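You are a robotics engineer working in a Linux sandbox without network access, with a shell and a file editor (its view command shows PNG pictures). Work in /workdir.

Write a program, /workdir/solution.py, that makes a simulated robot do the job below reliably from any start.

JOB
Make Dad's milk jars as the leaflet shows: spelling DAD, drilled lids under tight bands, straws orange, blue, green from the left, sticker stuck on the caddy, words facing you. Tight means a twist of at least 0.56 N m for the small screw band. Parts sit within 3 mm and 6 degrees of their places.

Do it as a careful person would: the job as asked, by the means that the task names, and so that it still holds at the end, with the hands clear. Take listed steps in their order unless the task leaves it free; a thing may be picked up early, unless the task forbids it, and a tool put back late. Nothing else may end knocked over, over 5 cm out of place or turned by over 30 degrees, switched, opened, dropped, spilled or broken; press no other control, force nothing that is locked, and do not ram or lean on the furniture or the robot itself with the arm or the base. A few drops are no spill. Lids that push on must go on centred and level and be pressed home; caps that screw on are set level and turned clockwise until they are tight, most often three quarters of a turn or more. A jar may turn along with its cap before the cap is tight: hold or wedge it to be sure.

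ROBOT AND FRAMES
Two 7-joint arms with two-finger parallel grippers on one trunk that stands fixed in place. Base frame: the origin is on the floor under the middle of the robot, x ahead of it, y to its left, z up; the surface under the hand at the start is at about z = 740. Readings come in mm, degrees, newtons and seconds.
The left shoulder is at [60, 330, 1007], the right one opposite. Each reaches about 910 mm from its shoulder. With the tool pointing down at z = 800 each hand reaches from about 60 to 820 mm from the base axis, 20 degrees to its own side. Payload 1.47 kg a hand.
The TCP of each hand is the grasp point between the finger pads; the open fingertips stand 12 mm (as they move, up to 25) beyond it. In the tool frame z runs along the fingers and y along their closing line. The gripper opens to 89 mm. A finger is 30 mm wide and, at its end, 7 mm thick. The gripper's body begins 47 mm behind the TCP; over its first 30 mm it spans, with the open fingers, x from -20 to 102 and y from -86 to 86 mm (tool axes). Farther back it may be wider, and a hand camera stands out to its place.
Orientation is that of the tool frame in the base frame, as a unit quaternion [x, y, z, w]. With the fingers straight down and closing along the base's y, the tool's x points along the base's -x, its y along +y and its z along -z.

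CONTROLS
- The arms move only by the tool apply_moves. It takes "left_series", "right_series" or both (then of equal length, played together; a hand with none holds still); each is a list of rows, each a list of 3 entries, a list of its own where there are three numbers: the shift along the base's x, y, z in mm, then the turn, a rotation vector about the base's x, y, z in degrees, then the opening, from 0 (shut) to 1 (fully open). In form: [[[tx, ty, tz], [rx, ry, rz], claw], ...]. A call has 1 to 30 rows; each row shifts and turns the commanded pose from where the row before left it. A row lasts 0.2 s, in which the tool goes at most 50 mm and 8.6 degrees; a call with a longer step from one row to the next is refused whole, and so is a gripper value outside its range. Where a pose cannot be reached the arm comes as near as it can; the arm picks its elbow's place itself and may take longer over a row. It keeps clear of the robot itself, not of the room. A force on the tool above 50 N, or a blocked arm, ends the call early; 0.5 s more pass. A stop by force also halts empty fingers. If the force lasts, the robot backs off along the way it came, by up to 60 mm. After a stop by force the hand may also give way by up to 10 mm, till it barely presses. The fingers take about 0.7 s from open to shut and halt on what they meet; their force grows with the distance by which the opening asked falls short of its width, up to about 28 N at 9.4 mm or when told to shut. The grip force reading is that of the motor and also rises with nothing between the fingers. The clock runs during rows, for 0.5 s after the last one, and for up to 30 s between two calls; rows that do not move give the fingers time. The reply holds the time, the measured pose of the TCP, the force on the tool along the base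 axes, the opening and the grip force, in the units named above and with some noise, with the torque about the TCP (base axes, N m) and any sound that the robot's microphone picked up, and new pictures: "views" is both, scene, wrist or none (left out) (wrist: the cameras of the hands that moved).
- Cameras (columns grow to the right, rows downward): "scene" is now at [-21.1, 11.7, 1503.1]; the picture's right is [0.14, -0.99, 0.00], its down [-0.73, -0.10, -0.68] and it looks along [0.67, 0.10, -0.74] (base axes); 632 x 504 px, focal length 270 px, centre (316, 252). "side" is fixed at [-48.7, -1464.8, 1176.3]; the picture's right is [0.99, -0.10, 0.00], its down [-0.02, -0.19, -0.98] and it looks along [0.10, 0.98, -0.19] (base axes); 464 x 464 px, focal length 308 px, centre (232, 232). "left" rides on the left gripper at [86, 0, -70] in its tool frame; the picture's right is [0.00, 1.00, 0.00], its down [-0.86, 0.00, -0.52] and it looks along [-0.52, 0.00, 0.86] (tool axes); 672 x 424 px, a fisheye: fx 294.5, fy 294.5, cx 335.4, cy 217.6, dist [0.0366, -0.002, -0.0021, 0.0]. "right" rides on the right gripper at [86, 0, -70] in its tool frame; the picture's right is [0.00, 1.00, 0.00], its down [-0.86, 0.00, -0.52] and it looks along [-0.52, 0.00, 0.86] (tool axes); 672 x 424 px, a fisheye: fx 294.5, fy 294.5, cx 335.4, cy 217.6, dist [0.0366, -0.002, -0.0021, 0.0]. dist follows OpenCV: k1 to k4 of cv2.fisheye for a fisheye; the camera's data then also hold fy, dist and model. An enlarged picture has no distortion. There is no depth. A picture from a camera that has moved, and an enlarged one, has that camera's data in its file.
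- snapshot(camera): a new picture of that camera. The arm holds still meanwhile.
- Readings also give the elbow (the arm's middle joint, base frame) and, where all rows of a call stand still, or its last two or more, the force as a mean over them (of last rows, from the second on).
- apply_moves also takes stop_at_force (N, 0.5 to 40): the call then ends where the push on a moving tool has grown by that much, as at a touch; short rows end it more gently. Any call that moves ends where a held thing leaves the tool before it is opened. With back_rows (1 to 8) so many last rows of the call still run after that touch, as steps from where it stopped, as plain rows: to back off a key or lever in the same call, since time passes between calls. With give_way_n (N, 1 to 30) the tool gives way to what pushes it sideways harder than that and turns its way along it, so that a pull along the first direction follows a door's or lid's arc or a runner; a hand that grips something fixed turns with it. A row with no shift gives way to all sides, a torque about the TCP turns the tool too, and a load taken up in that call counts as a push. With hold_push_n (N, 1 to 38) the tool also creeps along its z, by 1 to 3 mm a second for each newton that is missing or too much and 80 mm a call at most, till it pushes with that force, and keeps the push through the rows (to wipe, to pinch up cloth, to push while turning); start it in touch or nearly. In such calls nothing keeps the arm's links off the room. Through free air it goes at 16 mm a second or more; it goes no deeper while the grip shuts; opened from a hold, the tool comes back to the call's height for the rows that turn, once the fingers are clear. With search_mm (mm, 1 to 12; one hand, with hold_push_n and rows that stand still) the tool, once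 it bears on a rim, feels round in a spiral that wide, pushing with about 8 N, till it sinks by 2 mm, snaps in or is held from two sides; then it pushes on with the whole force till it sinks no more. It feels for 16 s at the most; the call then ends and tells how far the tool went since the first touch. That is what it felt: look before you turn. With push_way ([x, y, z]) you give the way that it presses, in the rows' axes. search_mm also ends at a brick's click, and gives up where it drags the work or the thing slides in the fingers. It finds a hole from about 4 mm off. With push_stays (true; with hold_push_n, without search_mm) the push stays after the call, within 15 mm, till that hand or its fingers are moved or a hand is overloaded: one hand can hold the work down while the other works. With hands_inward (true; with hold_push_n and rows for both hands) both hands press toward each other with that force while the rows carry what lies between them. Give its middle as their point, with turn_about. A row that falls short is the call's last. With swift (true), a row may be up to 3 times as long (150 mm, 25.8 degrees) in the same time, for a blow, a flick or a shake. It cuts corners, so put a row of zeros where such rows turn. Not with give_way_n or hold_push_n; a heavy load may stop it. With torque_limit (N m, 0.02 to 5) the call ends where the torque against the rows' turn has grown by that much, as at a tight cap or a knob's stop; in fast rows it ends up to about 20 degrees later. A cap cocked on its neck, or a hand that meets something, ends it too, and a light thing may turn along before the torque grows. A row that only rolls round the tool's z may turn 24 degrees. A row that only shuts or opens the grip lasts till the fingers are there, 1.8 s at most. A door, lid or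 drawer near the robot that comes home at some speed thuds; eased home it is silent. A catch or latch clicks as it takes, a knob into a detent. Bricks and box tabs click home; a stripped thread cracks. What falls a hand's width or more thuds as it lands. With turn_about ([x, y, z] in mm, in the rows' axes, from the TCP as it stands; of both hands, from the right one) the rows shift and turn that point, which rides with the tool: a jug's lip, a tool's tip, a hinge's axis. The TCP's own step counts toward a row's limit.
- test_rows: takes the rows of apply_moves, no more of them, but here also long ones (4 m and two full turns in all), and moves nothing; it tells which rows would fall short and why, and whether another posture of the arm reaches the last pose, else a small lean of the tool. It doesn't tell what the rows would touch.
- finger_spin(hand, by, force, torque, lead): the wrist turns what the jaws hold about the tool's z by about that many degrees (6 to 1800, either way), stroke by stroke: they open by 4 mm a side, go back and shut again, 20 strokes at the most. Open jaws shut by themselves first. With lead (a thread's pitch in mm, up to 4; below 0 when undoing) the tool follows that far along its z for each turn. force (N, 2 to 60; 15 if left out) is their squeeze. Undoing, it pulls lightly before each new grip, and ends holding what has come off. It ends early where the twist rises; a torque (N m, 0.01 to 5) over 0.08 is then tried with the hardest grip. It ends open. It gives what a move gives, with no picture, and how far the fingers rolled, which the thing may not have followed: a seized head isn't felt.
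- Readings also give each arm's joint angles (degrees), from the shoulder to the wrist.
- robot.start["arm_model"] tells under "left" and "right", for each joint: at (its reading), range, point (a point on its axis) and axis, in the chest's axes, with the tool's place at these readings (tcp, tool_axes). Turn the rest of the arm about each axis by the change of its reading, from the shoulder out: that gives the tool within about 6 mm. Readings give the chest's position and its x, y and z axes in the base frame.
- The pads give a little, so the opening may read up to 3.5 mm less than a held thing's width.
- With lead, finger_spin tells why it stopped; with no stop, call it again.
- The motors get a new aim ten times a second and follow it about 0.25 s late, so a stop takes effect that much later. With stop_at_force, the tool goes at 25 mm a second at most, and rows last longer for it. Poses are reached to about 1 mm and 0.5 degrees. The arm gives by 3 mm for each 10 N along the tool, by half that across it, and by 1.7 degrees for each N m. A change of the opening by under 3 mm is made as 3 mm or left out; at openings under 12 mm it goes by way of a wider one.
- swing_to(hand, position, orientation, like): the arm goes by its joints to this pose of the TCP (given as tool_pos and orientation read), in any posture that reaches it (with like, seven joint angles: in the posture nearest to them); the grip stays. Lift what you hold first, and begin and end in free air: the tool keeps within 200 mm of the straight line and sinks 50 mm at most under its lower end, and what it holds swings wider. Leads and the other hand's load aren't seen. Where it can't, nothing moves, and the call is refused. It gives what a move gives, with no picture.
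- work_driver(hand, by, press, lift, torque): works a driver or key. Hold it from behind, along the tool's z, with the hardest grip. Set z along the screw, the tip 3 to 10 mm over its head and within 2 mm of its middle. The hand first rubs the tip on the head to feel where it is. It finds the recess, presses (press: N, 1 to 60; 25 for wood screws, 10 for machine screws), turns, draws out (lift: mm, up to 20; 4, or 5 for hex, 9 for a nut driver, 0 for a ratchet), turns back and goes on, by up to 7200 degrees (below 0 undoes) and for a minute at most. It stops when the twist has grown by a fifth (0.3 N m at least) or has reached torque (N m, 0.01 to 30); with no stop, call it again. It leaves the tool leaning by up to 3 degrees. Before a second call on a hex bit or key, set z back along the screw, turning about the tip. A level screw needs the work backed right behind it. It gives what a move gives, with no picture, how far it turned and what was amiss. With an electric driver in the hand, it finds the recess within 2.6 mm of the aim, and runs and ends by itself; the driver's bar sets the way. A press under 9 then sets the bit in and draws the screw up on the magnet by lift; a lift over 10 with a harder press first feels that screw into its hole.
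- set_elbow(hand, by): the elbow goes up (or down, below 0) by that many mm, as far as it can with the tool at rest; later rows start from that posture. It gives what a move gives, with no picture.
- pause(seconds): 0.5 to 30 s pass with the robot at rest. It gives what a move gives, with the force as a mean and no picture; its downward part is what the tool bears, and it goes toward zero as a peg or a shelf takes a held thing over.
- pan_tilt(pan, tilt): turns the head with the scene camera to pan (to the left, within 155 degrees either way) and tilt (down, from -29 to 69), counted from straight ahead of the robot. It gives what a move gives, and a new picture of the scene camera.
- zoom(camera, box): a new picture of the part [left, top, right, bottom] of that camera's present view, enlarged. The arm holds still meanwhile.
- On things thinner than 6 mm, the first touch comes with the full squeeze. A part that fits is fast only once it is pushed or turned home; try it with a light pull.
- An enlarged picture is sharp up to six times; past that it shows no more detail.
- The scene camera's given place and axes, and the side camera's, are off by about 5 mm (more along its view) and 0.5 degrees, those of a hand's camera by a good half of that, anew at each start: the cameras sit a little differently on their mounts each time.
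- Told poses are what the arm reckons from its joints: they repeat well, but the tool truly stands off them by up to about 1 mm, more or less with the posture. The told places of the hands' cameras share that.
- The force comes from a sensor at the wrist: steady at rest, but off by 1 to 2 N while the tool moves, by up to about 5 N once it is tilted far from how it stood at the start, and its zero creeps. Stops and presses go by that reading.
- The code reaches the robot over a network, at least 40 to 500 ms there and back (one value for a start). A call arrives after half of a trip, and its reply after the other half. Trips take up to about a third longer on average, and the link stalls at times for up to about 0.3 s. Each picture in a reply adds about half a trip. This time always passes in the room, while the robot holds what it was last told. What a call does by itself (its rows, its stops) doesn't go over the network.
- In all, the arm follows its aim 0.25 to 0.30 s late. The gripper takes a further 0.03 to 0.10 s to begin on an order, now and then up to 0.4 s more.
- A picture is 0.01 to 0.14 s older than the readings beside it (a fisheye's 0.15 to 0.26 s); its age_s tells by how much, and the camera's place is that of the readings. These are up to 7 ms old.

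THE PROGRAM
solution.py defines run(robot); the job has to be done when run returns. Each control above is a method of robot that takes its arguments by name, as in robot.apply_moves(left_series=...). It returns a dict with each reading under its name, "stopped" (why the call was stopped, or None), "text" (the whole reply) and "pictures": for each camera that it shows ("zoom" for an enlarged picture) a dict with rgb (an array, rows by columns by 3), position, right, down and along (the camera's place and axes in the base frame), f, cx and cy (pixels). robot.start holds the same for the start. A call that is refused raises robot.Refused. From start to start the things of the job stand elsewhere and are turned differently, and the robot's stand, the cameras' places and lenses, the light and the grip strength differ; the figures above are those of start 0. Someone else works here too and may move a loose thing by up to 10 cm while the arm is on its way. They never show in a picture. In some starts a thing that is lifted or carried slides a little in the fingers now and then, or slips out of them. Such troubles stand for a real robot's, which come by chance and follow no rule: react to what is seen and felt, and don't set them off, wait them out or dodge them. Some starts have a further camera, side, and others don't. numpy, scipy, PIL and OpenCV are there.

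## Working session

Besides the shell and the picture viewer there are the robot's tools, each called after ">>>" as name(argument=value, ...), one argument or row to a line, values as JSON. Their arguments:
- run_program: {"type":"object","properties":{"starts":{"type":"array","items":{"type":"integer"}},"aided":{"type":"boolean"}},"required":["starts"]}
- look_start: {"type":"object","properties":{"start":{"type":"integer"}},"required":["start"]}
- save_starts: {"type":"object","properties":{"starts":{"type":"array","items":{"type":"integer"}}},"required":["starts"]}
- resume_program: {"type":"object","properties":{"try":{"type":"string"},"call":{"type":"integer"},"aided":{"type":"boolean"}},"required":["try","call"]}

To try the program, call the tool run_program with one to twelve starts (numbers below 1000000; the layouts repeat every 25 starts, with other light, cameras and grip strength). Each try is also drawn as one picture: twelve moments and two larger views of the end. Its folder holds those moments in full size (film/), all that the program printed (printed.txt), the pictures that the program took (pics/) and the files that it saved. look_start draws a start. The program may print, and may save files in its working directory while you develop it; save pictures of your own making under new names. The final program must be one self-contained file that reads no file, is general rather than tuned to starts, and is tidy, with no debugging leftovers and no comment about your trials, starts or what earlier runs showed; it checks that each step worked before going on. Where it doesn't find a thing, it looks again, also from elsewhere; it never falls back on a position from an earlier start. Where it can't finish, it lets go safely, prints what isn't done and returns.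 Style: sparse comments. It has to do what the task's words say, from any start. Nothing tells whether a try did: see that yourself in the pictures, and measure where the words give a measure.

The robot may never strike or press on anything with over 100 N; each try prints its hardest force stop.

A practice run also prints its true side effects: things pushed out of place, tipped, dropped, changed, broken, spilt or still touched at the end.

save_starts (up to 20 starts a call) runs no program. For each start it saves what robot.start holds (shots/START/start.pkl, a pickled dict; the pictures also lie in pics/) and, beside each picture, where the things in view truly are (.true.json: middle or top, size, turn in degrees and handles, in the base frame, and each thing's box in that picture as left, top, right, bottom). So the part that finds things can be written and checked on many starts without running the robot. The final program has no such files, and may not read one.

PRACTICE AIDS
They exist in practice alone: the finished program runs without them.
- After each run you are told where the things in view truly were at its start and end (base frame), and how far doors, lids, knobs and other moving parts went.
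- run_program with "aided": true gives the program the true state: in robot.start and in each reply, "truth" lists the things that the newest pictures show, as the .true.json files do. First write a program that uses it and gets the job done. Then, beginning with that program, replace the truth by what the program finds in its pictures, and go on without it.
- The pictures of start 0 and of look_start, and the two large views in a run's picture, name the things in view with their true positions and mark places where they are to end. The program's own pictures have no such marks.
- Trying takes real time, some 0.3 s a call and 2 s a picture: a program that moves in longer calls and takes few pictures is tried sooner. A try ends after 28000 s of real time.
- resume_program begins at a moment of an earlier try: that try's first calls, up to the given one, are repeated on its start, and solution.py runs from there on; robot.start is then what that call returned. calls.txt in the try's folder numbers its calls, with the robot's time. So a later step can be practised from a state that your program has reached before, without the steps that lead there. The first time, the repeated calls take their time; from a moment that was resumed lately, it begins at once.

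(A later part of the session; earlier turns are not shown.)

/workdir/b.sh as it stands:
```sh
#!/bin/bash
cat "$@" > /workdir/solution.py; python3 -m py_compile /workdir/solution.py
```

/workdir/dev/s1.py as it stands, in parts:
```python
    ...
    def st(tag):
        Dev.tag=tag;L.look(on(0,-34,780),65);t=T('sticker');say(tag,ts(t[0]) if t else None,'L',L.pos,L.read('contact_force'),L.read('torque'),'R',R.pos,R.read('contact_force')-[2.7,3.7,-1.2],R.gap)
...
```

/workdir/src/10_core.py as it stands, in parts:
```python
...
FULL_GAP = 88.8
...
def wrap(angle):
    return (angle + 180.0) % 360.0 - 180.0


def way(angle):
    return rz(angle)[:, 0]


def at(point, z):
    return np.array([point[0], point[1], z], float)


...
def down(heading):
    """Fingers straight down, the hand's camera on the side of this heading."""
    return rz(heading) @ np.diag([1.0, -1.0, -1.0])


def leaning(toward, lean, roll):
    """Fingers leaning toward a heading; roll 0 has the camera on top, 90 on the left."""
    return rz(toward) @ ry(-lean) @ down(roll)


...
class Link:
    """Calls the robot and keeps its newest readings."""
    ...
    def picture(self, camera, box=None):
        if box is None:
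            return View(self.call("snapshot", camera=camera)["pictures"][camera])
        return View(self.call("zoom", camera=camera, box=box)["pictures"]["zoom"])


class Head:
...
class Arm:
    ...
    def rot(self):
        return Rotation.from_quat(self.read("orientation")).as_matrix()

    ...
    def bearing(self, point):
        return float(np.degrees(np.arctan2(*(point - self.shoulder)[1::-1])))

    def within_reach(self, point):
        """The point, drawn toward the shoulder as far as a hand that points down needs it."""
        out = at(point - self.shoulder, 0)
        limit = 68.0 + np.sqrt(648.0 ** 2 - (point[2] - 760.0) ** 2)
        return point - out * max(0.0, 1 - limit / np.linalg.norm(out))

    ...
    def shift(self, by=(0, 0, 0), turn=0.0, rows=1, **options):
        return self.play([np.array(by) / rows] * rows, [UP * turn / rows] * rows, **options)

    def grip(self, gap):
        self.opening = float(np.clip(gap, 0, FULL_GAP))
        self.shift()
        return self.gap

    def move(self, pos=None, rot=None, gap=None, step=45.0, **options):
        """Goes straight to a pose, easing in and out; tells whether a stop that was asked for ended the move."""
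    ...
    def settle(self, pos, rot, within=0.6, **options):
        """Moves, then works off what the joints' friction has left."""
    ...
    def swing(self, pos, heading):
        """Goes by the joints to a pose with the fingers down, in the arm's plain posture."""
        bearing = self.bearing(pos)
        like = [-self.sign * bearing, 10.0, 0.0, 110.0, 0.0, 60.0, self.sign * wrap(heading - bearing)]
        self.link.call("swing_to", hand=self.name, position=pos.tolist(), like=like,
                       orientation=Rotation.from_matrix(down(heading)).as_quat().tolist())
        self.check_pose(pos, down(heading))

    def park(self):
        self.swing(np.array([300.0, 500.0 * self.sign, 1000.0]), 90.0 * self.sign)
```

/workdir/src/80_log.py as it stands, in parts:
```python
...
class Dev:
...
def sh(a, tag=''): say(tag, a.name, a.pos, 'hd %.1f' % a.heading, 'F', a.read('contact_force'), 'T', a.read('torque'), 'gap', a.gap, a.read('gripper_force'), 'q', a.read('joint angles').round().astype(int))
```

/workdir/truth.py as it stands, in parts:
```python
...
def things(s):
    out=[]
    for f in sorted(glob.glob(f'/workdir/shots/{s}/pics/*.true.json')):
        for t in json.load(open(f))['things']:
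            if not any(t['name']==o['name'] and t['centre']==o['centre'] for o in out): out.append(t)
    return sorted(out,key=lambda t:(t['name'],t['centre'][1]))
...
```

View /workdir/pics/m.png

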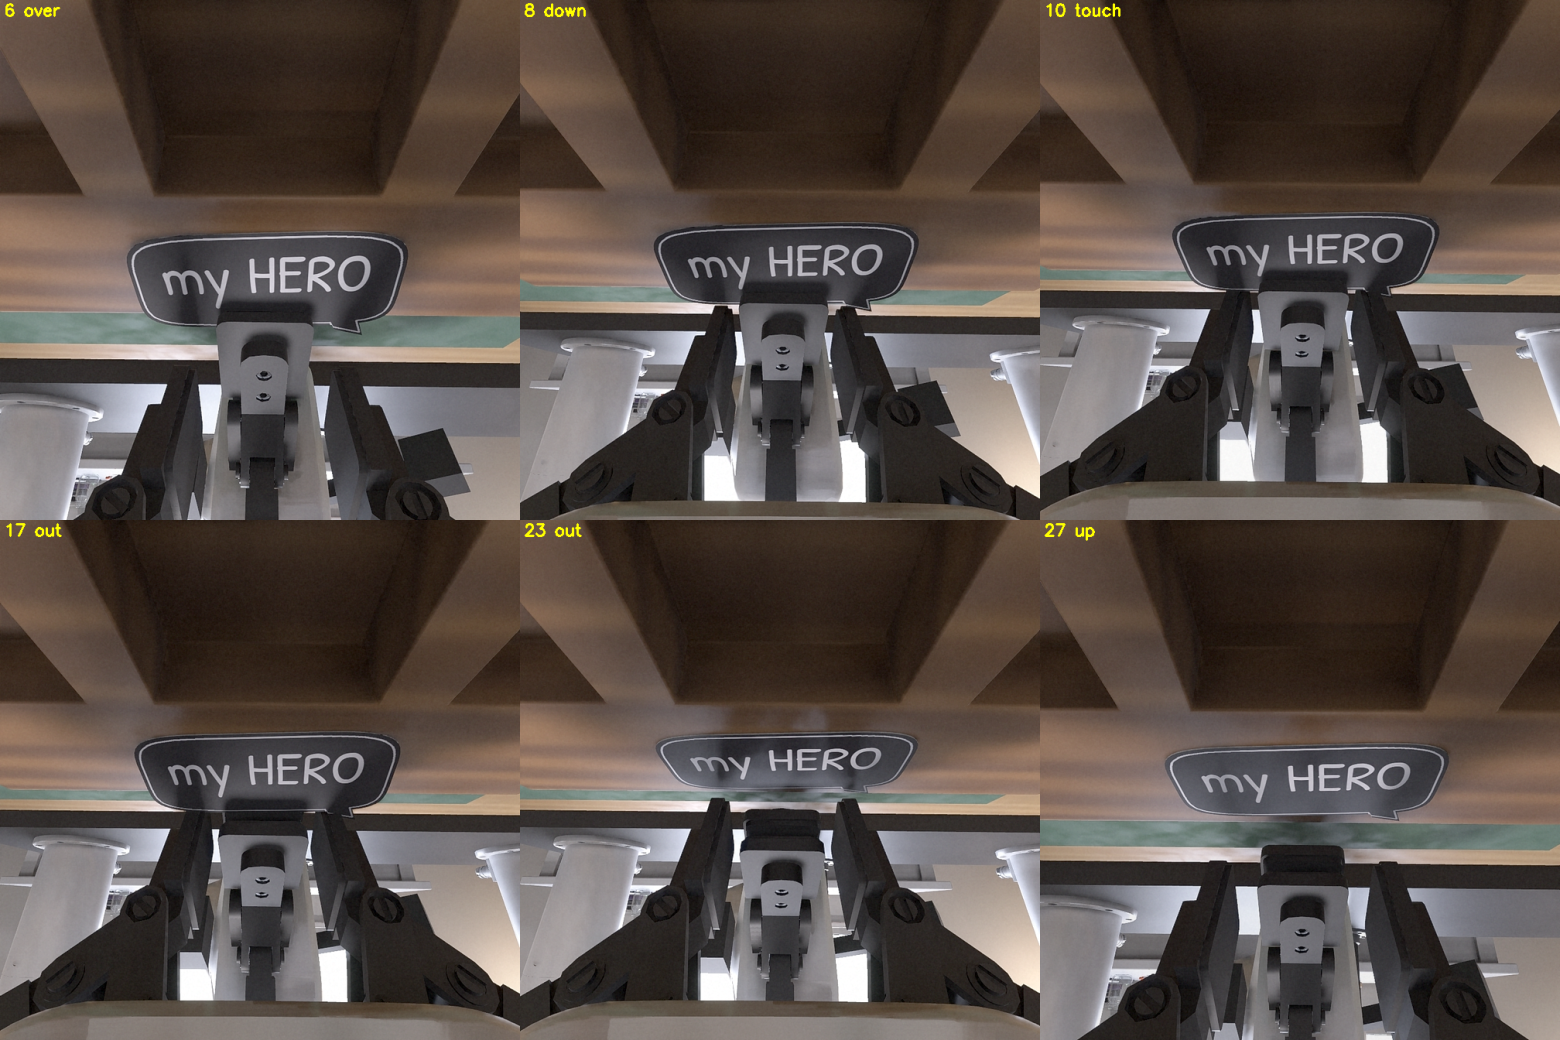

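```bash
cd /workdir
python3 dev/lg.py 022_start10 4 400 survey jars jar0 jar1 jar2 jar_over:0,2 jar_held:0 pocket:0,1 pocket_head:0
```

```text
(no output)
```

View /workdir/pics/m.png

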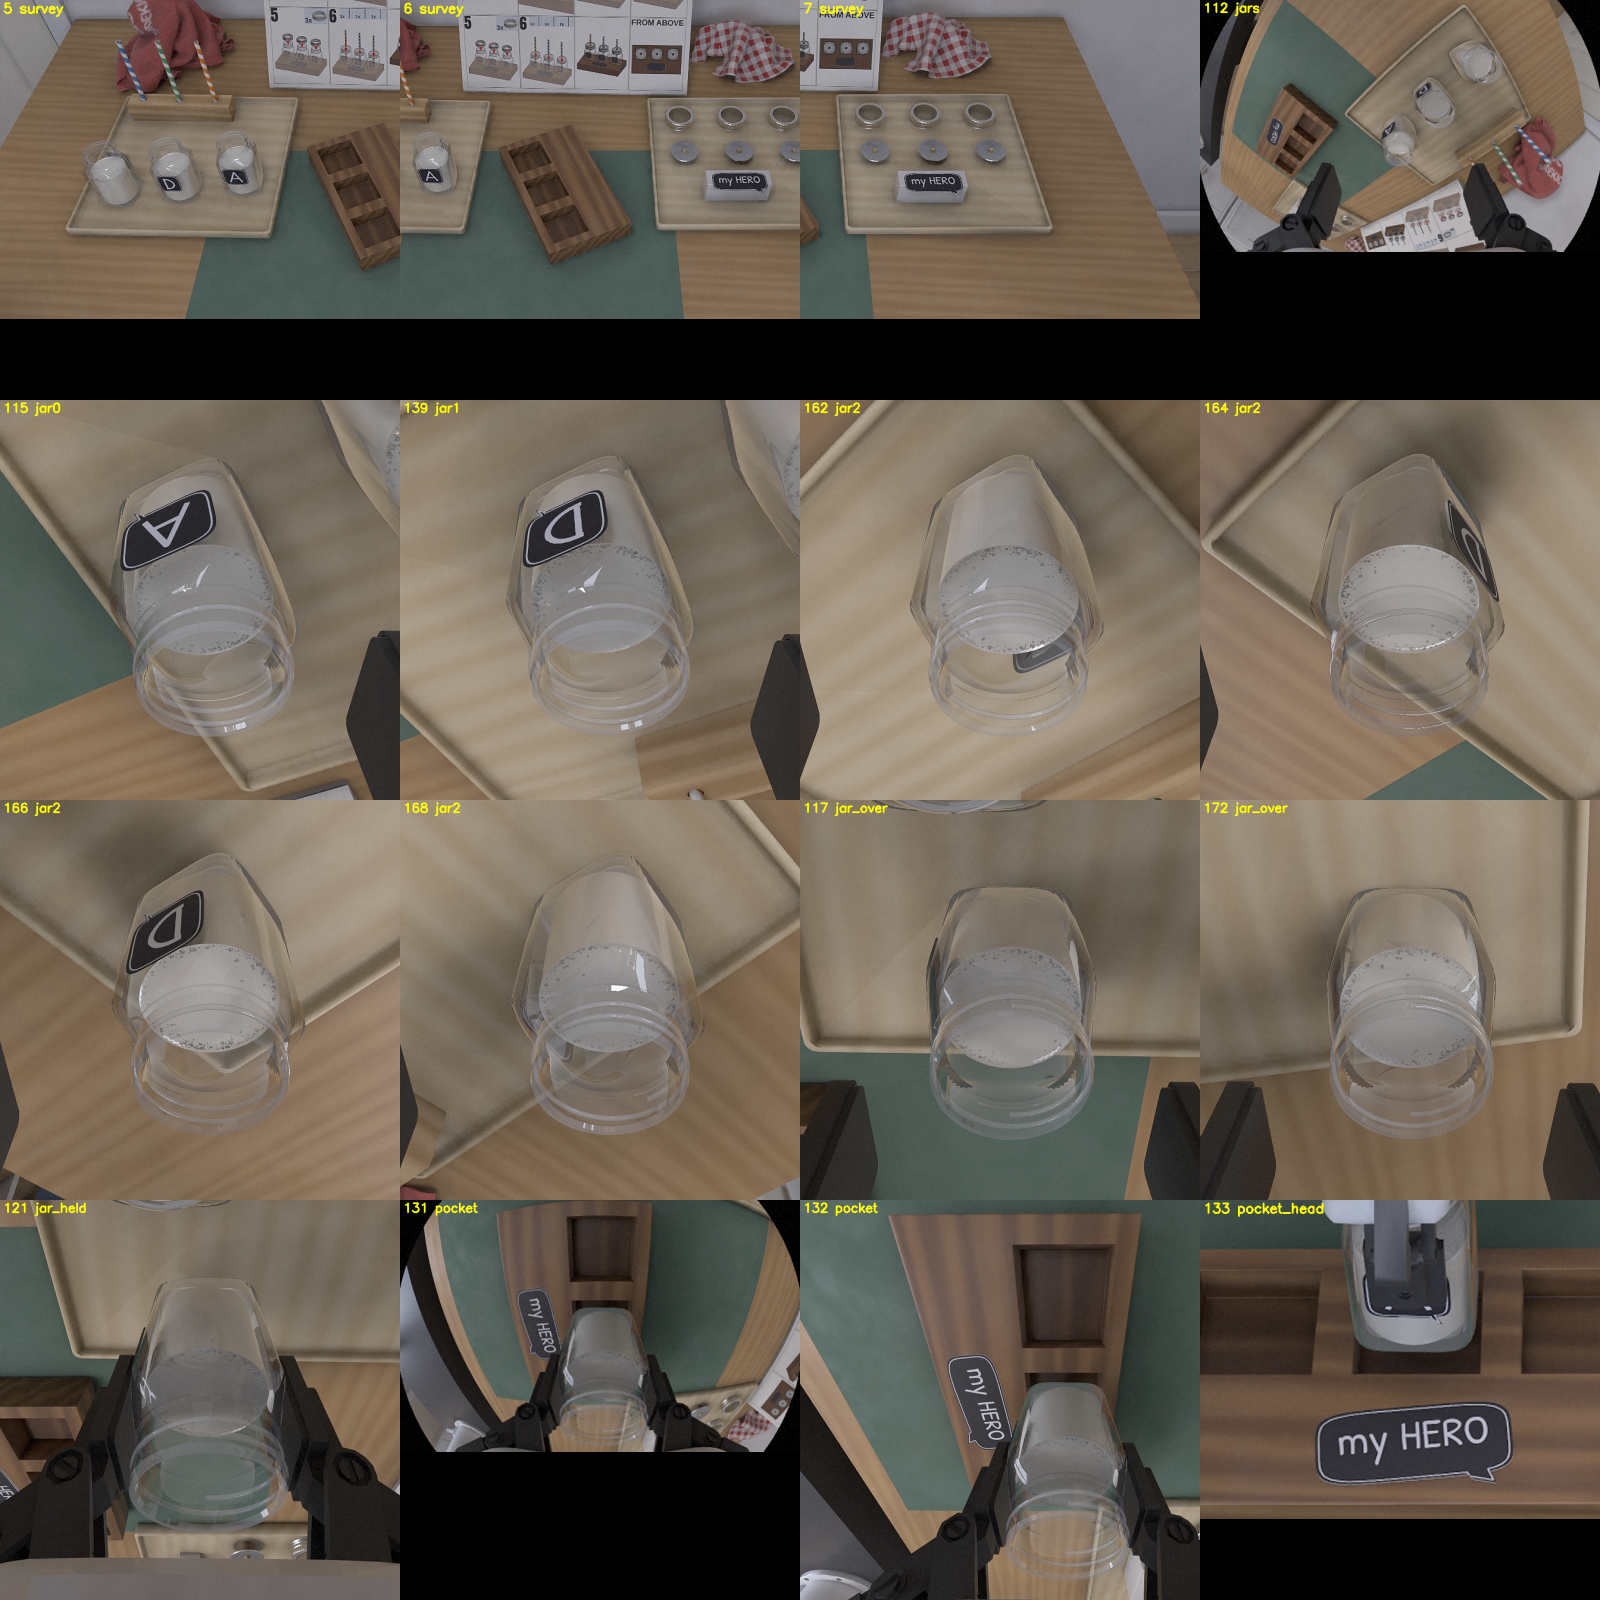

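```bash
cd /workdir; python3 dev/lg.py 022_start10 4 400 tray mouth:0 drilled:0 drilled_held:0 lid_over:0 lid_on:0 band:0 band_held:0 band_over:0 band_on:0 straws straw:0 straw_over:0 straw_head:0 straw_in:0 done
```

```text
(no output)
```

View /workdir/pics/m.png

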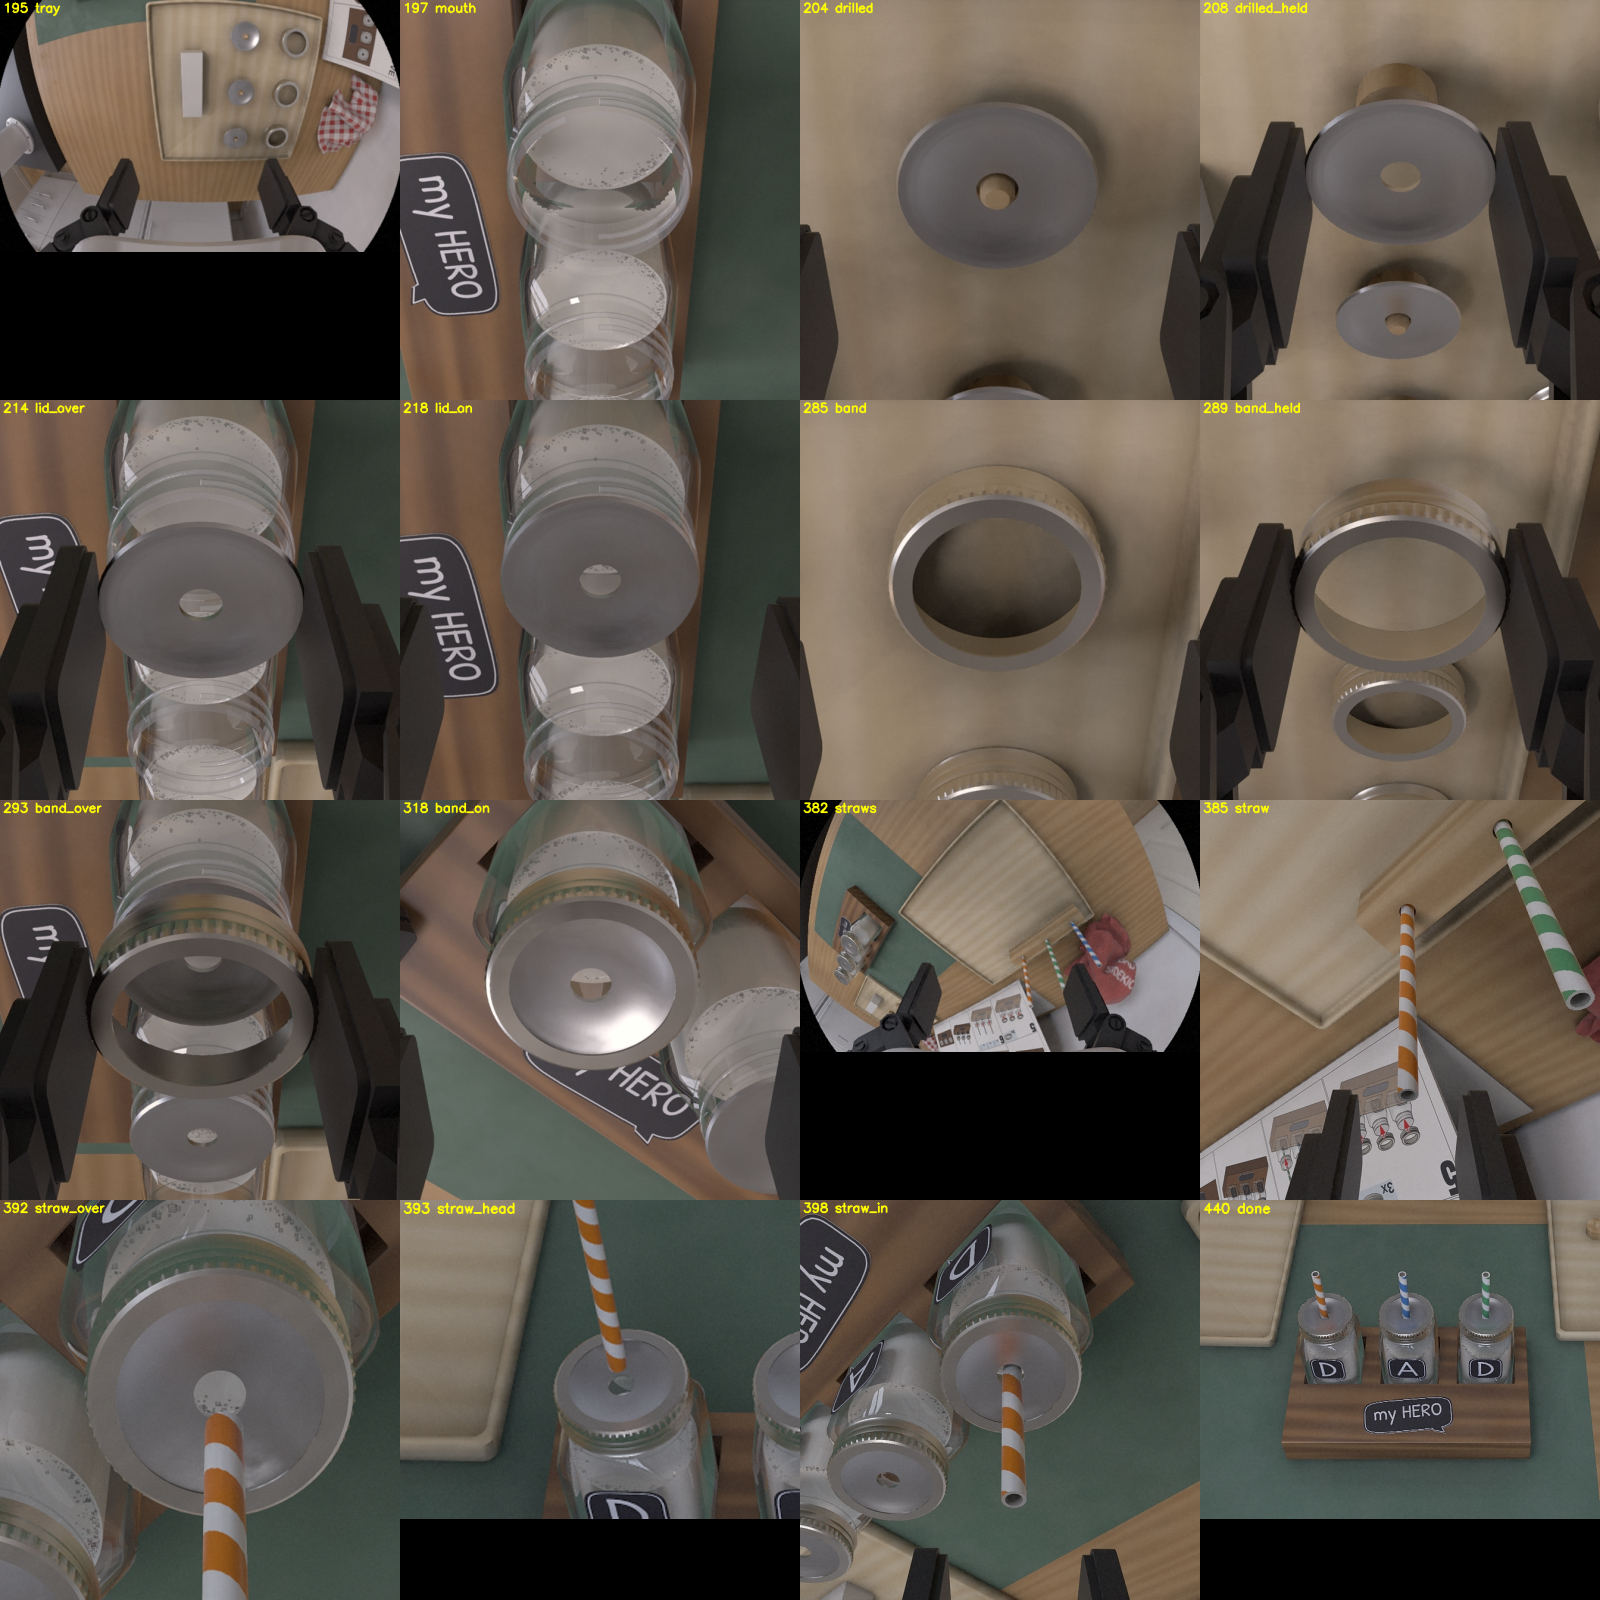

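```bash
cd /workdir; cat truth.py; python3 - <<'E'
from truth import things
for s in range(25):
    T=things(s)
    o=[]
    for n in('jar tray','lid tray','caddy','sticker','mason'):
        for t in sorted([t for t in T if n in t['name']],key=lambda t:t['centre'][1]): o.append('%s(%d,%d,%d,%d)'%(n[:2],*t['centre'],t['yaw']))
    print(s,' '.join(o))
E
sed -n 1,30p runs/022_start6/printed.txt | cut -c1-200; sed -n 60,200p runs/022_start10/printed.txt | cut -c1-260
```

```text
import json,glob,pickle
def things(s):
    out=[]
    for f in sorted(glob.glob(f'/workdir/shots/{s}/pics/*.true.json')):
        for t in json.load(open(f))['things']:
            if not any(t['name']==o['name'] and t['centre']==o['centre'] for o in out): out.append(t)
    return sorted(out,key=lambda t:(t['name'],t['centre'][1]))
if __name__=='__main__':
  for s in range(25):
    st=pickle.load(open(f'shots/{s}/start.pkl','rb'))
    print('==',s,st['left_tool_pos'],st['right_tool_pos'],st['head pan, tilt'],st['chest position'],list(st['pictures']),st['pictures']['scene']['f'],st['pictures']['left']['f'])
    last=None
    for t in things(s):
        if t['name']!=last: print('\n  ' if last else '  ',t['name'],t['size'],t['foot_top_z'],end=': ')
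        last=t['name']
        print([int(x) for x in t['centre'][:2]],int(t['yaw']),end=' ')
    print()
0 ja(650,323,760,-89) ca(604,34,757,-88) st(568,-252,786,-90) ma(607,229,793,-89) ma(590,322,793,-89) ma(551,434,793,120)
1 ja(644,296,760,-91) ca(609,-6,757,13) st(570,-260,786,-90) ma(598,204,793,-91) ma(584,297,793,-91) ma(550,382,793,22)
2 li(643,-267,763,-91) ca(538,27,757,-147) st(558,-246,786,-91) ma(607,234,793,-87) ma(587,326,793,-87) ma(607,412,793,-85)
3 ja(652,323,760,-88) li(655,-280,763,-90) ca(576,13,757,32) st(570,-260,786,-90) ma(609,228,793,-88) ma(591,321,793,-88) ma(599,414,793,-88)
4 li(655,-280,763,-90) ca(674,55,757,-11) st(570,-260,786,-90) ma(612,224,793,-90) ma(597,317,793,-90) ma(563,406,793,-134)
5 ja(648,286,760,-92) ca(620,-1,757,14) st(555,-262,786,-94) ma(600,194,793,-92) ma(588,287,793,-92) ma(587,395,793,86)
6 ja(655,220,760,-90) li(648,-383,763,-92) ca(609,-78,757,-85) st(563,-361,786,-92) ma(610,127,793,-90) ma(595,220,793,-90) ma(577,322,793,111)
7 ja(651,307,760,-92) ca(528,10,757,29) st(570,-260,786,-90) ma(602,216,793,-92) ma(591,309,793,-92) ma(547,407,793,123)
8 li(651,-283,763,-92) ca(614,29,757,169) st(566,-262,786,-92) ma(605,219,793,-86) ma(584,311,793,-86) ma(588,405,793,-86)
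9 ca(603,11,757,-6) st(563,-270,786,-90) ma(603,236,793,-92) ma(591,330,793,-92) ma(592,445,793,9)
10 ja(652,360,760,-91) li(655,-230,763,-90) ca(579,67,757,25) st(570,-210,786,-90) ma(604,268,793,-91) ma(592,362,793,-91) ma(584,454,793,79)
11 ja(655,320,760,-90) ca(559,34,757,-169) st(571,-254,786,-90) ma(610,227,793,-90) ma(595,320,793,-90) ma(572,497,787,-1)
12 ja(655,220,760,-90) li(650,-385,763,-89) ca(633,-71,757,-138) st(565,-368,786,-89) ma(610,127,793,-90) ma(595,220,793,-90) ma(569,292,793,3)
13 li(649,-292,763,-89) ca(670,10,757,178) st(564,-274,786,-89) ma(588,208,793,-95) ma(581,302,793,-95) ma(556,415,793,5)
14 ja(642,317,760,-95) li(655,-280,763,-90) ca(606,5,757,-93) st(570,-261,786,-90) ma(590,228,793,-95) ma(583,322,793,-95) ma(550,432,793,-40)
15 ja(649,313,760,-89) ca(600,5,757,6) st(555,-260,786,-92) ma(606,220,793,-89) ma(589,312,793,-89) ma(556,396,793,145)
16 ja(655,320,760,-90) li(655,-280,763,-90) ca(635,38,757,-7) st(570,-260,786,-90) ma(610,227,793,-90) ma(595,320,793,-90) ma(548,404,793,137)
17 li(655,-280,763,-90) ca(617,49,757,178) st(570,-260,786,-90) ma(607,227,793,-84) ma(583,318,793,-84) ma(545,418,793,103)
18 ja(648,310,760,-89) li(655,-280,763,-90) ca(545,3,757,88) st(570,-260,786,-90) ma(604,216,793,-89) ma(588,309,793,-89) ma(597,402,793,-89)
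19 ja(655,215,760,-89) ca(603,-77,757,-95) st(565,-351,786,-92) ma(610,122,793,-89) ma(594,215,793,-89) ma(603,308,793,-89)
20 ja(641,348,760,-92) li(655,-230,763,-90) ca(549,56,757,24) st(570,-210,786,-90) ma(594,256,793,-92) ma(581,349,793,-92) ma(594,442,793,-92)
21 ca(535,43,757,-169) st(570,-261,786,-90) ma(599,221,793,-89) ma(582,314,793,-89) ma(589,407,793,-89)
22 ja(655,320,760,-90) li(655,-280,763,-90) ca(658,38,757,162) st(570,-260,786,-90) ma(610,227,793,-90) ma(595,320,793,-90) ma(586,432,793,-124)
23 li(647,-292,763,-90) ca(585,19,757,-112) st(562,-272,786,-90) ma(610,227,793,-90) ma(595,320,793,-90) ma(605,413,793,-90)
24 li(639,-279,763,-96) ca(649,14,757,175) st(556,-251,786,-96) ma(601,234,793,-91) ma(588,327,793,-91) ma(548,441,793,-62)
#23 36s [609.0, -78.0] yaw -85 tilt 0 z [740.0, 774.0]
#25 40s caddy right [574.6 -81.4 777.6] hd 94.6 F [-1.2  0.2 -0.1] T [-0.26 -0.15 -0.03] gap 64.0 27.4 q [ -4  40  34 102 -29  48 -50]
#29 49s caddy in hand [ 0.9 34.3 19.6] yaw 180 tilt 0 gap 64.0 27.9
#30 52s down right [406.5 -79.7 777.2] hd 90.3 F [ 0.   0.3 -5.4] T [-0.06  0.15 -0.01] gap 64.0 28.0 q [-10  17  44 137 -23  32 -38]
#33 56s   NEW caddy0 oak jar caddy [441.0, -79.0] yaw -90 tilt 0 z [740.0, 774.0]
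#36 59s caddy [441.0, -79.0] yaw -90 tilt 0 z [740.0, 774.0]
#80 127s tray left [ 567.  -275.8  775. ] hd -67.3 F [-1.4 -0.2  0.6] T [ 0.05 -0.13  0.11] gap 0.0 22.6 q [ 32  64  24  69 -17  18 -15]
#81 143s tray left [ 566.9 -275.4  774.8] hd -67.6 F [-1.5 -0.4 16.3] T [ 0.01 -0.13  0.1 ] gap 0.0 21.8 q [ 32  64  24  70 -18  15 -15]
#85 160s sticker [563.0, -361.0] yaw -92 tilt 0 z [786.0, 787.0]
#89 200s pinch right [ 532.1 -360.   797. ] hd -91.9 F [ 0.1  0.  -0.4] T [ 0.01 -0.05  0.01] gap 23.8 0.0 q [ 16  50 -21 151  -2 -87 106]
#90 212s pinch right [ 533.7 -359.5  800.2] hd -91.9 F [0.3 0.4 4.8] T [-0.01 -0.28 -0.06] gap 1.6 24.3 q [ 16  50 -21 151  -2 -88 106]
#92 257s peeled right [ 531.8 -359.3  836.6] hd -91.9 F [ 0.2  0.  -0.1] T [ 0.01 -0.01 -0.01] gap 0.4 24.2 q [ 17  40 -23 156  -4 -82 104]
#95 262s   NEW st3 speech bubble sticker [562.0, -361.0] yaw -91 tilt 22 z [817.0, 832.0]
#95 262s sticker in hand [ 0.7  0.4 32.8] yaw 1 tilt 22 gap 0.4 24.2
#105 317s sticker in hand [ 0.7  0.3 33.1] yaw 2 tilt 22 gap 0.4 23.9
#106 319s sticker in hand [-0.3  0.3 33.1] yaw 2 tilt 22 gap 0.4 23.9
#107 321s lay right [377.7 -79.7 793.6] hd -90.1 F [0.3 0.  0.3] T [ 0.01 -0.01  0.02] gap 0.4 23.9 q [ 62  48  11 147  68 -80 101]
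#112 336s pin left [426.  -78.3 801.4] hd 90.1 F [0.  0.4 0. ] T [-0.04 -0.04  0.  ] gap 0.0 22.7 q [ 16  37  35 101 -16  56 147]
#115 348s out right [357.  -79.6 793. ] hd -90.0 F [ 0.2  0.3 -0.1] T [ 0.    0.   -0.04] gap 5.9 0.2 q [ 68  48  10 148  72 -79 103]
Traceback (most recent call last):
  File "solution.py", line 338, in run
    R.move(R.pos+[-10,-120,120]);R.park()
    ~~~~~~^^^^^^^^^^^^^^^^^^^^^^
  File "solution.py", line 205, in move
    self.check_pose(pos, rot)
    ~~~~~~~~~~~~~~~^^^^^^^^^^
#293 877s band in hand [-0.   0.5 16.9] yaw 180 tilt 0 gap 51.2 27.6
#299 900s band touch right [467.3 142.4 872.9] hd 90.2 F [ 0.4  0.1 -0.2] T [-0.03  0.06  0.  ] gap 51.2 27.9 q [ 44  35   8  84  -6  61 -38]
#302 915s   pushed right [467.3 142.4 872.9] hd 90.0 F [0.5 0.2 1.6] T [ 0.02  0.05 -0.01] gap 51.2 27.5 q [ 44  35   8  84  -6  61 -38]
#303 916s   contact dir [-0.01  0.06  0.  ] [467.0, 142.0] yaw -90 tilt 1 z [848.0, 863.0] [466.0, 142.0] yaw -90 tilt 0 z [845.0, 848.0]
#310 944s band touch right [466.5 142.5 864.9] hd 90.0 F [ 0.3  0.2 -0.3] T [-0.02  0.03  0.01] gap 51.2 27.7 q [ 43  36   8  85  -5  60 -38]
   #311 finger_spin stopped: the twist at the wrist rose to the torque asked for
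#311 1104s ['fingers rolled: 399.0', 'strokes: 5', 'stopped: the twist at the wrist rose to the torque asked for']
#314 1122s [0.27, 0.98]
#318 1139s [465.0, 142.0] yaw -100 tilt 0 z [836.0, 850.0] jar [465.0, 142.0] yaw -92 tilt 0 z [752.0, 847.0]
#326 1198s band right [ 747.6 -226.7  771.9] hd 89.8 F [0.8 0.2 1.6] T [-0.03  0.05  0.  ] gap 51.2 27.9 q [  8  60   0  58   0  62 -81]
#328 1208s band in hand [-0.9  0.7 18.9] yaw -180 tilt 0 gap 51.2 27.6
#332 1250s band in hand [-0.7 -0.3 19.3] yaw -180 tilt 0 gap 51.2 27.3
#338 1275s band touch right [466.3  67.3 866.4] hd 89.8 F [0.6 0.3 0. ] T [-0.02  0.04  0.01] gap 51.2 28.0 q [ 35  25  11 102  -5  54 -42]
   #339 finger_spin stopped: the twist at the wrist rose to the torque asked for
#339 1461s ['fingers rolled: 398.0', 'strokes: 5', 'stopped: the twist at the wrist rose to the torque asked for']
#342 1479s [0.32, 0.74]
#346 1495s [466.0, 68.0] yaw -98 tilt 0 z [836.0, 850.0] jar [466.0, 68.0] yaw -92 tilt 0 z [752.0, 847.0]
#353 1543s band right [ 748.4 -319.2  772.2] hd 90.1 F [ 0.5  0.  -0.6] T [-0.01  0.06  0.  ] gap 51.2 27.7 q [  2  58  -2  62   2  61 -90]
#355 1552s band in hand [ 0.4 -0.3 18.6] yaw 180 tilt 0 gap 51.2 28.2
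#359 1588s band in hand [-0.4  0.1 19.4] yaw 180 tilt 0 gap 51.2 27.3
#365 1616s band touch right [466.1  -5.9 866.9] hd 90.0 F [ 0.6 -0.3 -0.1] T [0.01 0.03 0.  ] gap 51.2 27.7 q [ 28  16  11 114  -4  50 -48]
   #366 finger_spin stopped: the twist at the wrist rose to the torque asked for
#366 1796s ['fingers rolled: 398.0', 'strokes: 5', 'stopped: the twist at the wrist rose to the torque asked for']
#368 1809s [0.68]
#372 1828s [466.0, -6.0] yaw -96 tilt 0 z [836.0, 850.0] jar [465.0, -6.0] yaw -91 tilt 0 z [752.0, 847.0]
#378 1848s   NEW bands small screw band [465.0, 142.0] yaw -99 tilt 0 z [836.0, 850.0]
#378 1848s   NEW bands small screw band [466.0, -6.0] yaw -96 tilt 0 z [836.0, 850.0]
#378 1848s   NEW bands small screw band [466.0, 68.0] yaw -98 tilt 0 z [836.0, 850.0]
#387 1861s straw left [751.7 342.6 904. ] hd 134.9 F [0.1 0.1 0.9] T [0.03 0.04 0.01] gap 6.8 27.6 q [ -4  40  -1  73  15  58 124]
#393 1876s straw in hand [14.  -0.2 78. ] yaw 134 tilt 0 gap 6.8 27.7
#394 1879s hole left [460.7 146.1 988.8] hd 134.9 F [-0.4 -0.2  1. ] T [ 0.06 -0.02  0.02] gap 6.8 27.7 q [ 10 -16  12 134  12  49 150]
#395 1888s bottom left [461.2 146.1 910.8] hd 134.9 F [0.2 0.  1. ] T [-0.01 -0.01  0.01] gap 6.8 27.7 q [ 10 -10  13 142  13  35 148]
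#398 1895s ['[465.0, 143.0] yaw -90 tilt 0 z [757.0, 907.0]']
#405 1905s straw left [754.3 462.7 903.7] hd 134.9 F [0.  0.1 1. ] T [0.02 0.03 0.  ] gap 6.8 28.2 q [-12  47  -5  62  18  65 113]
#415 1928s straw in hand [13.7  0.6 77.7] yaw 134 tilt 0 gap 6.8 27.7
#416 1932s hole left [460.9  72.5 988.4] hd 135.2 F [0.1 0.2 1. ] T [0.02 0.04 0.  ] gap 6.8 27.9 q [ 13 -10  18 128   9  47 160]
#417 1943s bottom left [460.6  71.7 910.6] hd 135.2 F [-0.1 -0.2  1.8] T [0.   0.05 0.  ] gap 6.8 27.2 q [ 13  -4  19 136   8  33 161]
#420 1954s ['[465.0, 68.0] yaw -90 tilt 0 z [757.0, 907.0]']
#425 1967s straw left [753.4 402.5 904. ] hd 135.1 F [-0.1  0.2  1.2] T [0.   0.01 0.  ] gap 6.8 27.9 q [ -9  42   0  70  15  60 119]
#432 1996s straw in hand [14.8 -0.2 77.9] yaw 134 tilt 0 gap 6.8 27.7
#433 2000s hole left [460.1  -1.4 988.1] hd 135.2 F [-0.1  0.   0.8] T [0.04 0.01 0.01] gap 6.8 27.4 q [ 17  -2  22 120   3  47 172]
#434 2012s bottom left [461.   -1.8 910.8] hd 135.1 F [-0.2 -0.3  1.3] T [ 0.06 -0.02  0.01] gap 6.8 27.3 q [ 18   4  22 127   0  34 175]
#437 2019s ['[464.0, -5.0] yaw -90 tilt 0 z [757.0, 907.0]']
#439 2024s   NEW end striped straw [465.0, 143.0] yaw -90 tilt 0 z [757.0, 907.0]
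#439 2024s   NEW end striped straw [464.0, 67.0] yaw -90 tilt 0 z [757.0, 907.0]
#439 2024s   NEW end striped straw [464.0, -5.0] yaw -90 tilt 0 z [757.0, 907.0]
```

```bash
cd /workdir
cat > dev/c1.py <<'E'
def run(robot):
    link=Link(robot);Dev.tag='lens';L=Arm(link,'left');R=Arm(link,'right');rng=np.random.default_rng(int(os.getcwd().split('start')[-1]) if os.getcwd().split('start')[-1].isdigit() else 0)
    def look(a,tag,p=None,r=None):
        Dev.tag=tag;return a.look(None if p is None else np.array(p,float),r)
    def xy(t): return np.array(t['centre'],float)
    def off(s=6): return np.r_[rng.normal(0,s,2),0]
    L.park();R.park();Dev.tag='head';H=Head(link);allt=list(Dev.truth)
    jars=T('mason');lids=T('drilled');bands=T('band');st=T('sticker')[0];straws=T('straw');c=T('caddy')[0]
    for y in(330,0,-330): look(H,'survey',[630,y,780],260)
    for a in(L,R):
        a.swing(np.array([390,400*a.sign,950.]),90*a.sign);a.move([390,400*a.sign,830],gap=60);a.shift(rows=2);look(a,'fingers',a.pos+a.rot@[0,0,5],55)
        a.move([390,400*a.sign,900])
        C=at(xy(c)+26*way(c['yaw']+90)*-1,774);b=a.bearing(C)
        for k in(-135,-45,45,135):
            a.move(at(C,880 if k==-135 else 835),down(b+k))
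            if k==-135: a.move(at(C,835))
            a.shift(rows=2);look(a,'spin',C-[0,0,10]-20*way(b+k),90)
        a.move(at(C,900))
        if a is L: a.park()
    yaw=c['yaw'];g=xy(c)+34*way(yaw-90);hf=90 if abs(wrap(yaw+180-R.bearing(g)))<150 else -90;hp=yaw+90+hf
    R.move(R.within_reach(at(g+30*way(hp)+off(),900)),down(hp),gap=82);look(R,'caddy',at(xy(c),774),135);R.settle(at(g,815),down(hp),1);look(R,'caddy_low');R.move(at(g,900))
    S=at(xy(st),786.5);R.swing(at(S-[80,0,0],930),-90)
    R.move(at(S+[0,-10,0]+off(),870));look(R,'sticker_down',S+off(),70)
    R.move(at(S-[80,0,0],930));RS=leaning(st['yaw']+90,68,-90);R.move(S+[-70,40,90]+off(),RS,gap=24);look(R,'sticker',S+off(),70);R.move(S+[-75,10,55]);look(R,'sticker2',S,60);R.move(S+[-70,40,130]);sh(R)
    R.swing(np.array([590,S[1],960.]),90)
    for name,t in(('drilled',lids[0]),('drilled',lids[2]),('band',bands[1]),('band',bands[2])):
        X=xy(t);R.move(R.within_reach(at(X,860)),down(90),gap=FULL_GAP);R.move(R.within_reach(at(X+off(),820)));look(R,name,at(X+off(),760),55)
    R.move(R.pos+[-100,0,100]);R.park()
    L.swing(np.array([540,xy(jars[1])[1],990.]),135);L.grip(FULL_GAP)
    for i,j in enumerate(jars):
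        J=xy(j)
        for hd in([150] if i<2 else[135,45,-45,-135]):
            L.move(at(J+off()+20*way(hd),880),down(hd));look(L,'jar%d'%i,at(J+off(),800),70)
        if i!=1:
            n=j['yaw']-90;hp=n-(90 if abs(wrap(n-90))<155 else -90)
            L.settle(at(J,875),down(hp),gap=70);look(L,'jar_over',at(J,800),65)
    L.move(at(L.pos,960));L.swing(np.array([620,xy(jars[1])[1],990.]),135)
    RT=leaning(-45,15,180)
    for t in straws:
        X=xy(t);L.move(at(X+off()+25*way(135),918)-24.5*RT[:,2],RT,gap=FULL_GAP);look(L,'straw',at(X+off(),850),75)
    L.move(L.pos+[-100,0,40]);L.park();Dev.tag='end';link.picture('scene')
    for t in Dev.truth:
        if 'yaw' in t and not any(k['name']==t['name'] and np.linalg.norm(np.array(k['centre'])-t['centre'])<3 for k in allt): print('MOVED',t)
E
./b.sh src/10_core.py src/80_log.py dev/c1.py
```

```text
(no output)
```

>>> run_program(
  starts=[104,112],
  aided=true,
)

```text
start 104: the program ran to its end; ended at 173 s after 115 calls; force stops 0; side effects: none; picture: runs/029_start104/film.png
truly, at the start (base frame, mm): oak jar caddy middle [674.0, 55.0, 757.0], turned -11.0 degrees; small mason jar middle [597.0, 317.0, 793.0], turned -90.0 degrees; small drilled lid middle [660.0, -185.0, 759.0], turned -90.0 degrees; striped straw middle [762.0, 298.0, 825.0], turned -90.0 degrees; small mason jar middle [612.0, 224.0, 793.0], turned -90.0 degrees; small drilled lid middle [660.0, -277.0, 759.0], turned -90.0 degrees; striped straw middle [761.0, 418.0, 825.0], turned -90.0 degrees; small mason jar middle [563.0, 406.0, 793.0], turned -134.0 degrees; small drilled lid middle [660.0, -369.0, 759.0], turned -90.0 degrees; striped straw middle [762.0, 358.0, 825.0], turned -90.0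 degrees; speech bubble sticker middle [570.0, -261.0, 786.0], turned -90.0 degrees; small screw band middle [747.0, -185.0, 753.0], turned -90.0 degrees; small screw band middle [747.0, -369.0, 753.0], turned -90.0 degrees; small screw band middle [747.0, -277.0, 753.0], turned -90.0 degrees
truly, at the end (base frame, mm): oak jar caddy middle [674.0, 55.0, 757.0], turned -11.0 degrees; small mason jar middle [597.0, 317.0, 793.0], turned -90.0 degrees; small drilled lid middle [660.0, -185.0, 759.0], turned -90.0 degrees; striped straw middle [762.0, 298.0, 825.0], turned -90.0 degrees; small mason jar middle [612.0, 224.0, 793.0], turned -90.0 degrees; small drilled lid middle [660.0, -277.0, 759.0], turned -90.0 degrees; striped straw middle [761.0, 418.0, 825.0], turned -90.0 degrees; small mason jar middle [563.0, 406.0, 793.0], turned -134.0 degrees; small drilled lid middle [660.0, -369.0, 759.0], turned -90.0 degrees; striped straw middle [762.0, 358.0, 825.0], turned -90.0 degrees; speech bubble sticker middle [570.0, -261.0, 786.0], turned -90.0 degrees; small screw band middle [747.0, -185.0, 753.0], turned -90.0 degrees; small screw band middle [747.0, -369.0, 753.0], turned -90.0 degrees; small screw band middle [747.0, -277.0, 753.0], turned -90.0 degrees
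#65 149s  right [ 499.2 -220.9  915.8] hd -90.3 F [ 1.   2.4 -2. ] T [-0.14 -0.21 -0.34] gap 23.8 0.0 q [-77 -48 100 168   2 -53 142]

start 112: the program ran to its end; ended at 186 s after 110 calls; force stops 0; side effects: none; picture: runs/029_start112/film.png
truly, at the start (base frame, mm): oak jar caddy middle [633.0, -71.0, 757.0], turned -138.0 degrees; small mason jar middle [595.0, 220.0, 793.0], turned -90.0 degrees; small drilled lid middle [653.0, -291.0, 759.0], turned -89.0 degrees; striped straw middle [760.0, 200.0, 825.0], turned -90.0 degrees; small mason jar middle [610.0, 127.0, 793.0], turned -90.0 degrees; small drilled lid middle [655.0, -382.0, 759.0], turned -89.0 degrees; striped straw middle [760.0, 320.0, 825.0], turned -90.0 degrees; small mason jar middle [569.0, 292.0, 793.0], turned 3.0 degrees; small drilled lid middle [657.0, -474.0, 759.0], turned -89.0 degrees; striped straw middle [760.0, 260.0, 825.0], turned -90.0 degrees; speech bubble sticker middle [565.0, -368.0, 786.0], turned -89.0 degrees; small screw band middle [740.0, -289.0, 753.0], turned -89.0 degrees; small screw band middle [744.0, -473.0, 753.0], turned -89.0 degrees; small screw band middle [742.0, -381.0, 753.0], turned -89.0 degrees; lid tray middle [650.0, -386.0, 763.0], turned -89.0 degrees; jar tray middle [655.0, 220.0, 760.0], turned -90.0 degrees
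truly, at the end (base frame, mm): oak jar caddy middle [633.0, -71.0, 757.0], turned -138.0 degrees; small mason jar middle [595.0, 220.0, 793.0], turned -90.0 degrees; small drilled lid middle [653.0, -291.0, 759.0], turned -89.0 degrees; striped straw middle [760.0, 200.0, 825.0], turned -90.0 degrees; small mason jar middle [610.0, 127.0, 793.0], turned -90.0 degrees; small drilled lid middle [655.0, -382.0, 759.0], turned -89.0 degrees; striped straw middle [760.0, 320.0, 825.0], turned -90.0 degrees; small mason jar middle [569.0, 292.0, 793.0], turned 3.0 degrees; small drilled lid middle [657.0, -474.0, 759.0], turned -89.0 degrees; striped straw middle [760.0, 260.0, 825.0], turned -90.0 degrees; speech bubble sticker middle [565.0, -368.0, 786.0], turned -89.0 degrees; small screw band middle [740.0, -289.0, 753.0], turned -89.0 degrees; small screw band middle [744.0, -473.0, 753.0], turned -89.0 degrees; small screw band middle [742.0, -381.0, 753.0], turned -89.0 degrees; lid tray middle [650.0, -386.0, 763.0], turned -89.0 degrees
#62 163s  right [ 494.9 -327.9  917. ] hd -88.8 F [-0.3  0.5  0. ] T [-0.02 -0.04 -0.08] gap 23.7 0.1 q [ 30  14 -32 170  -6 -70  98]
```

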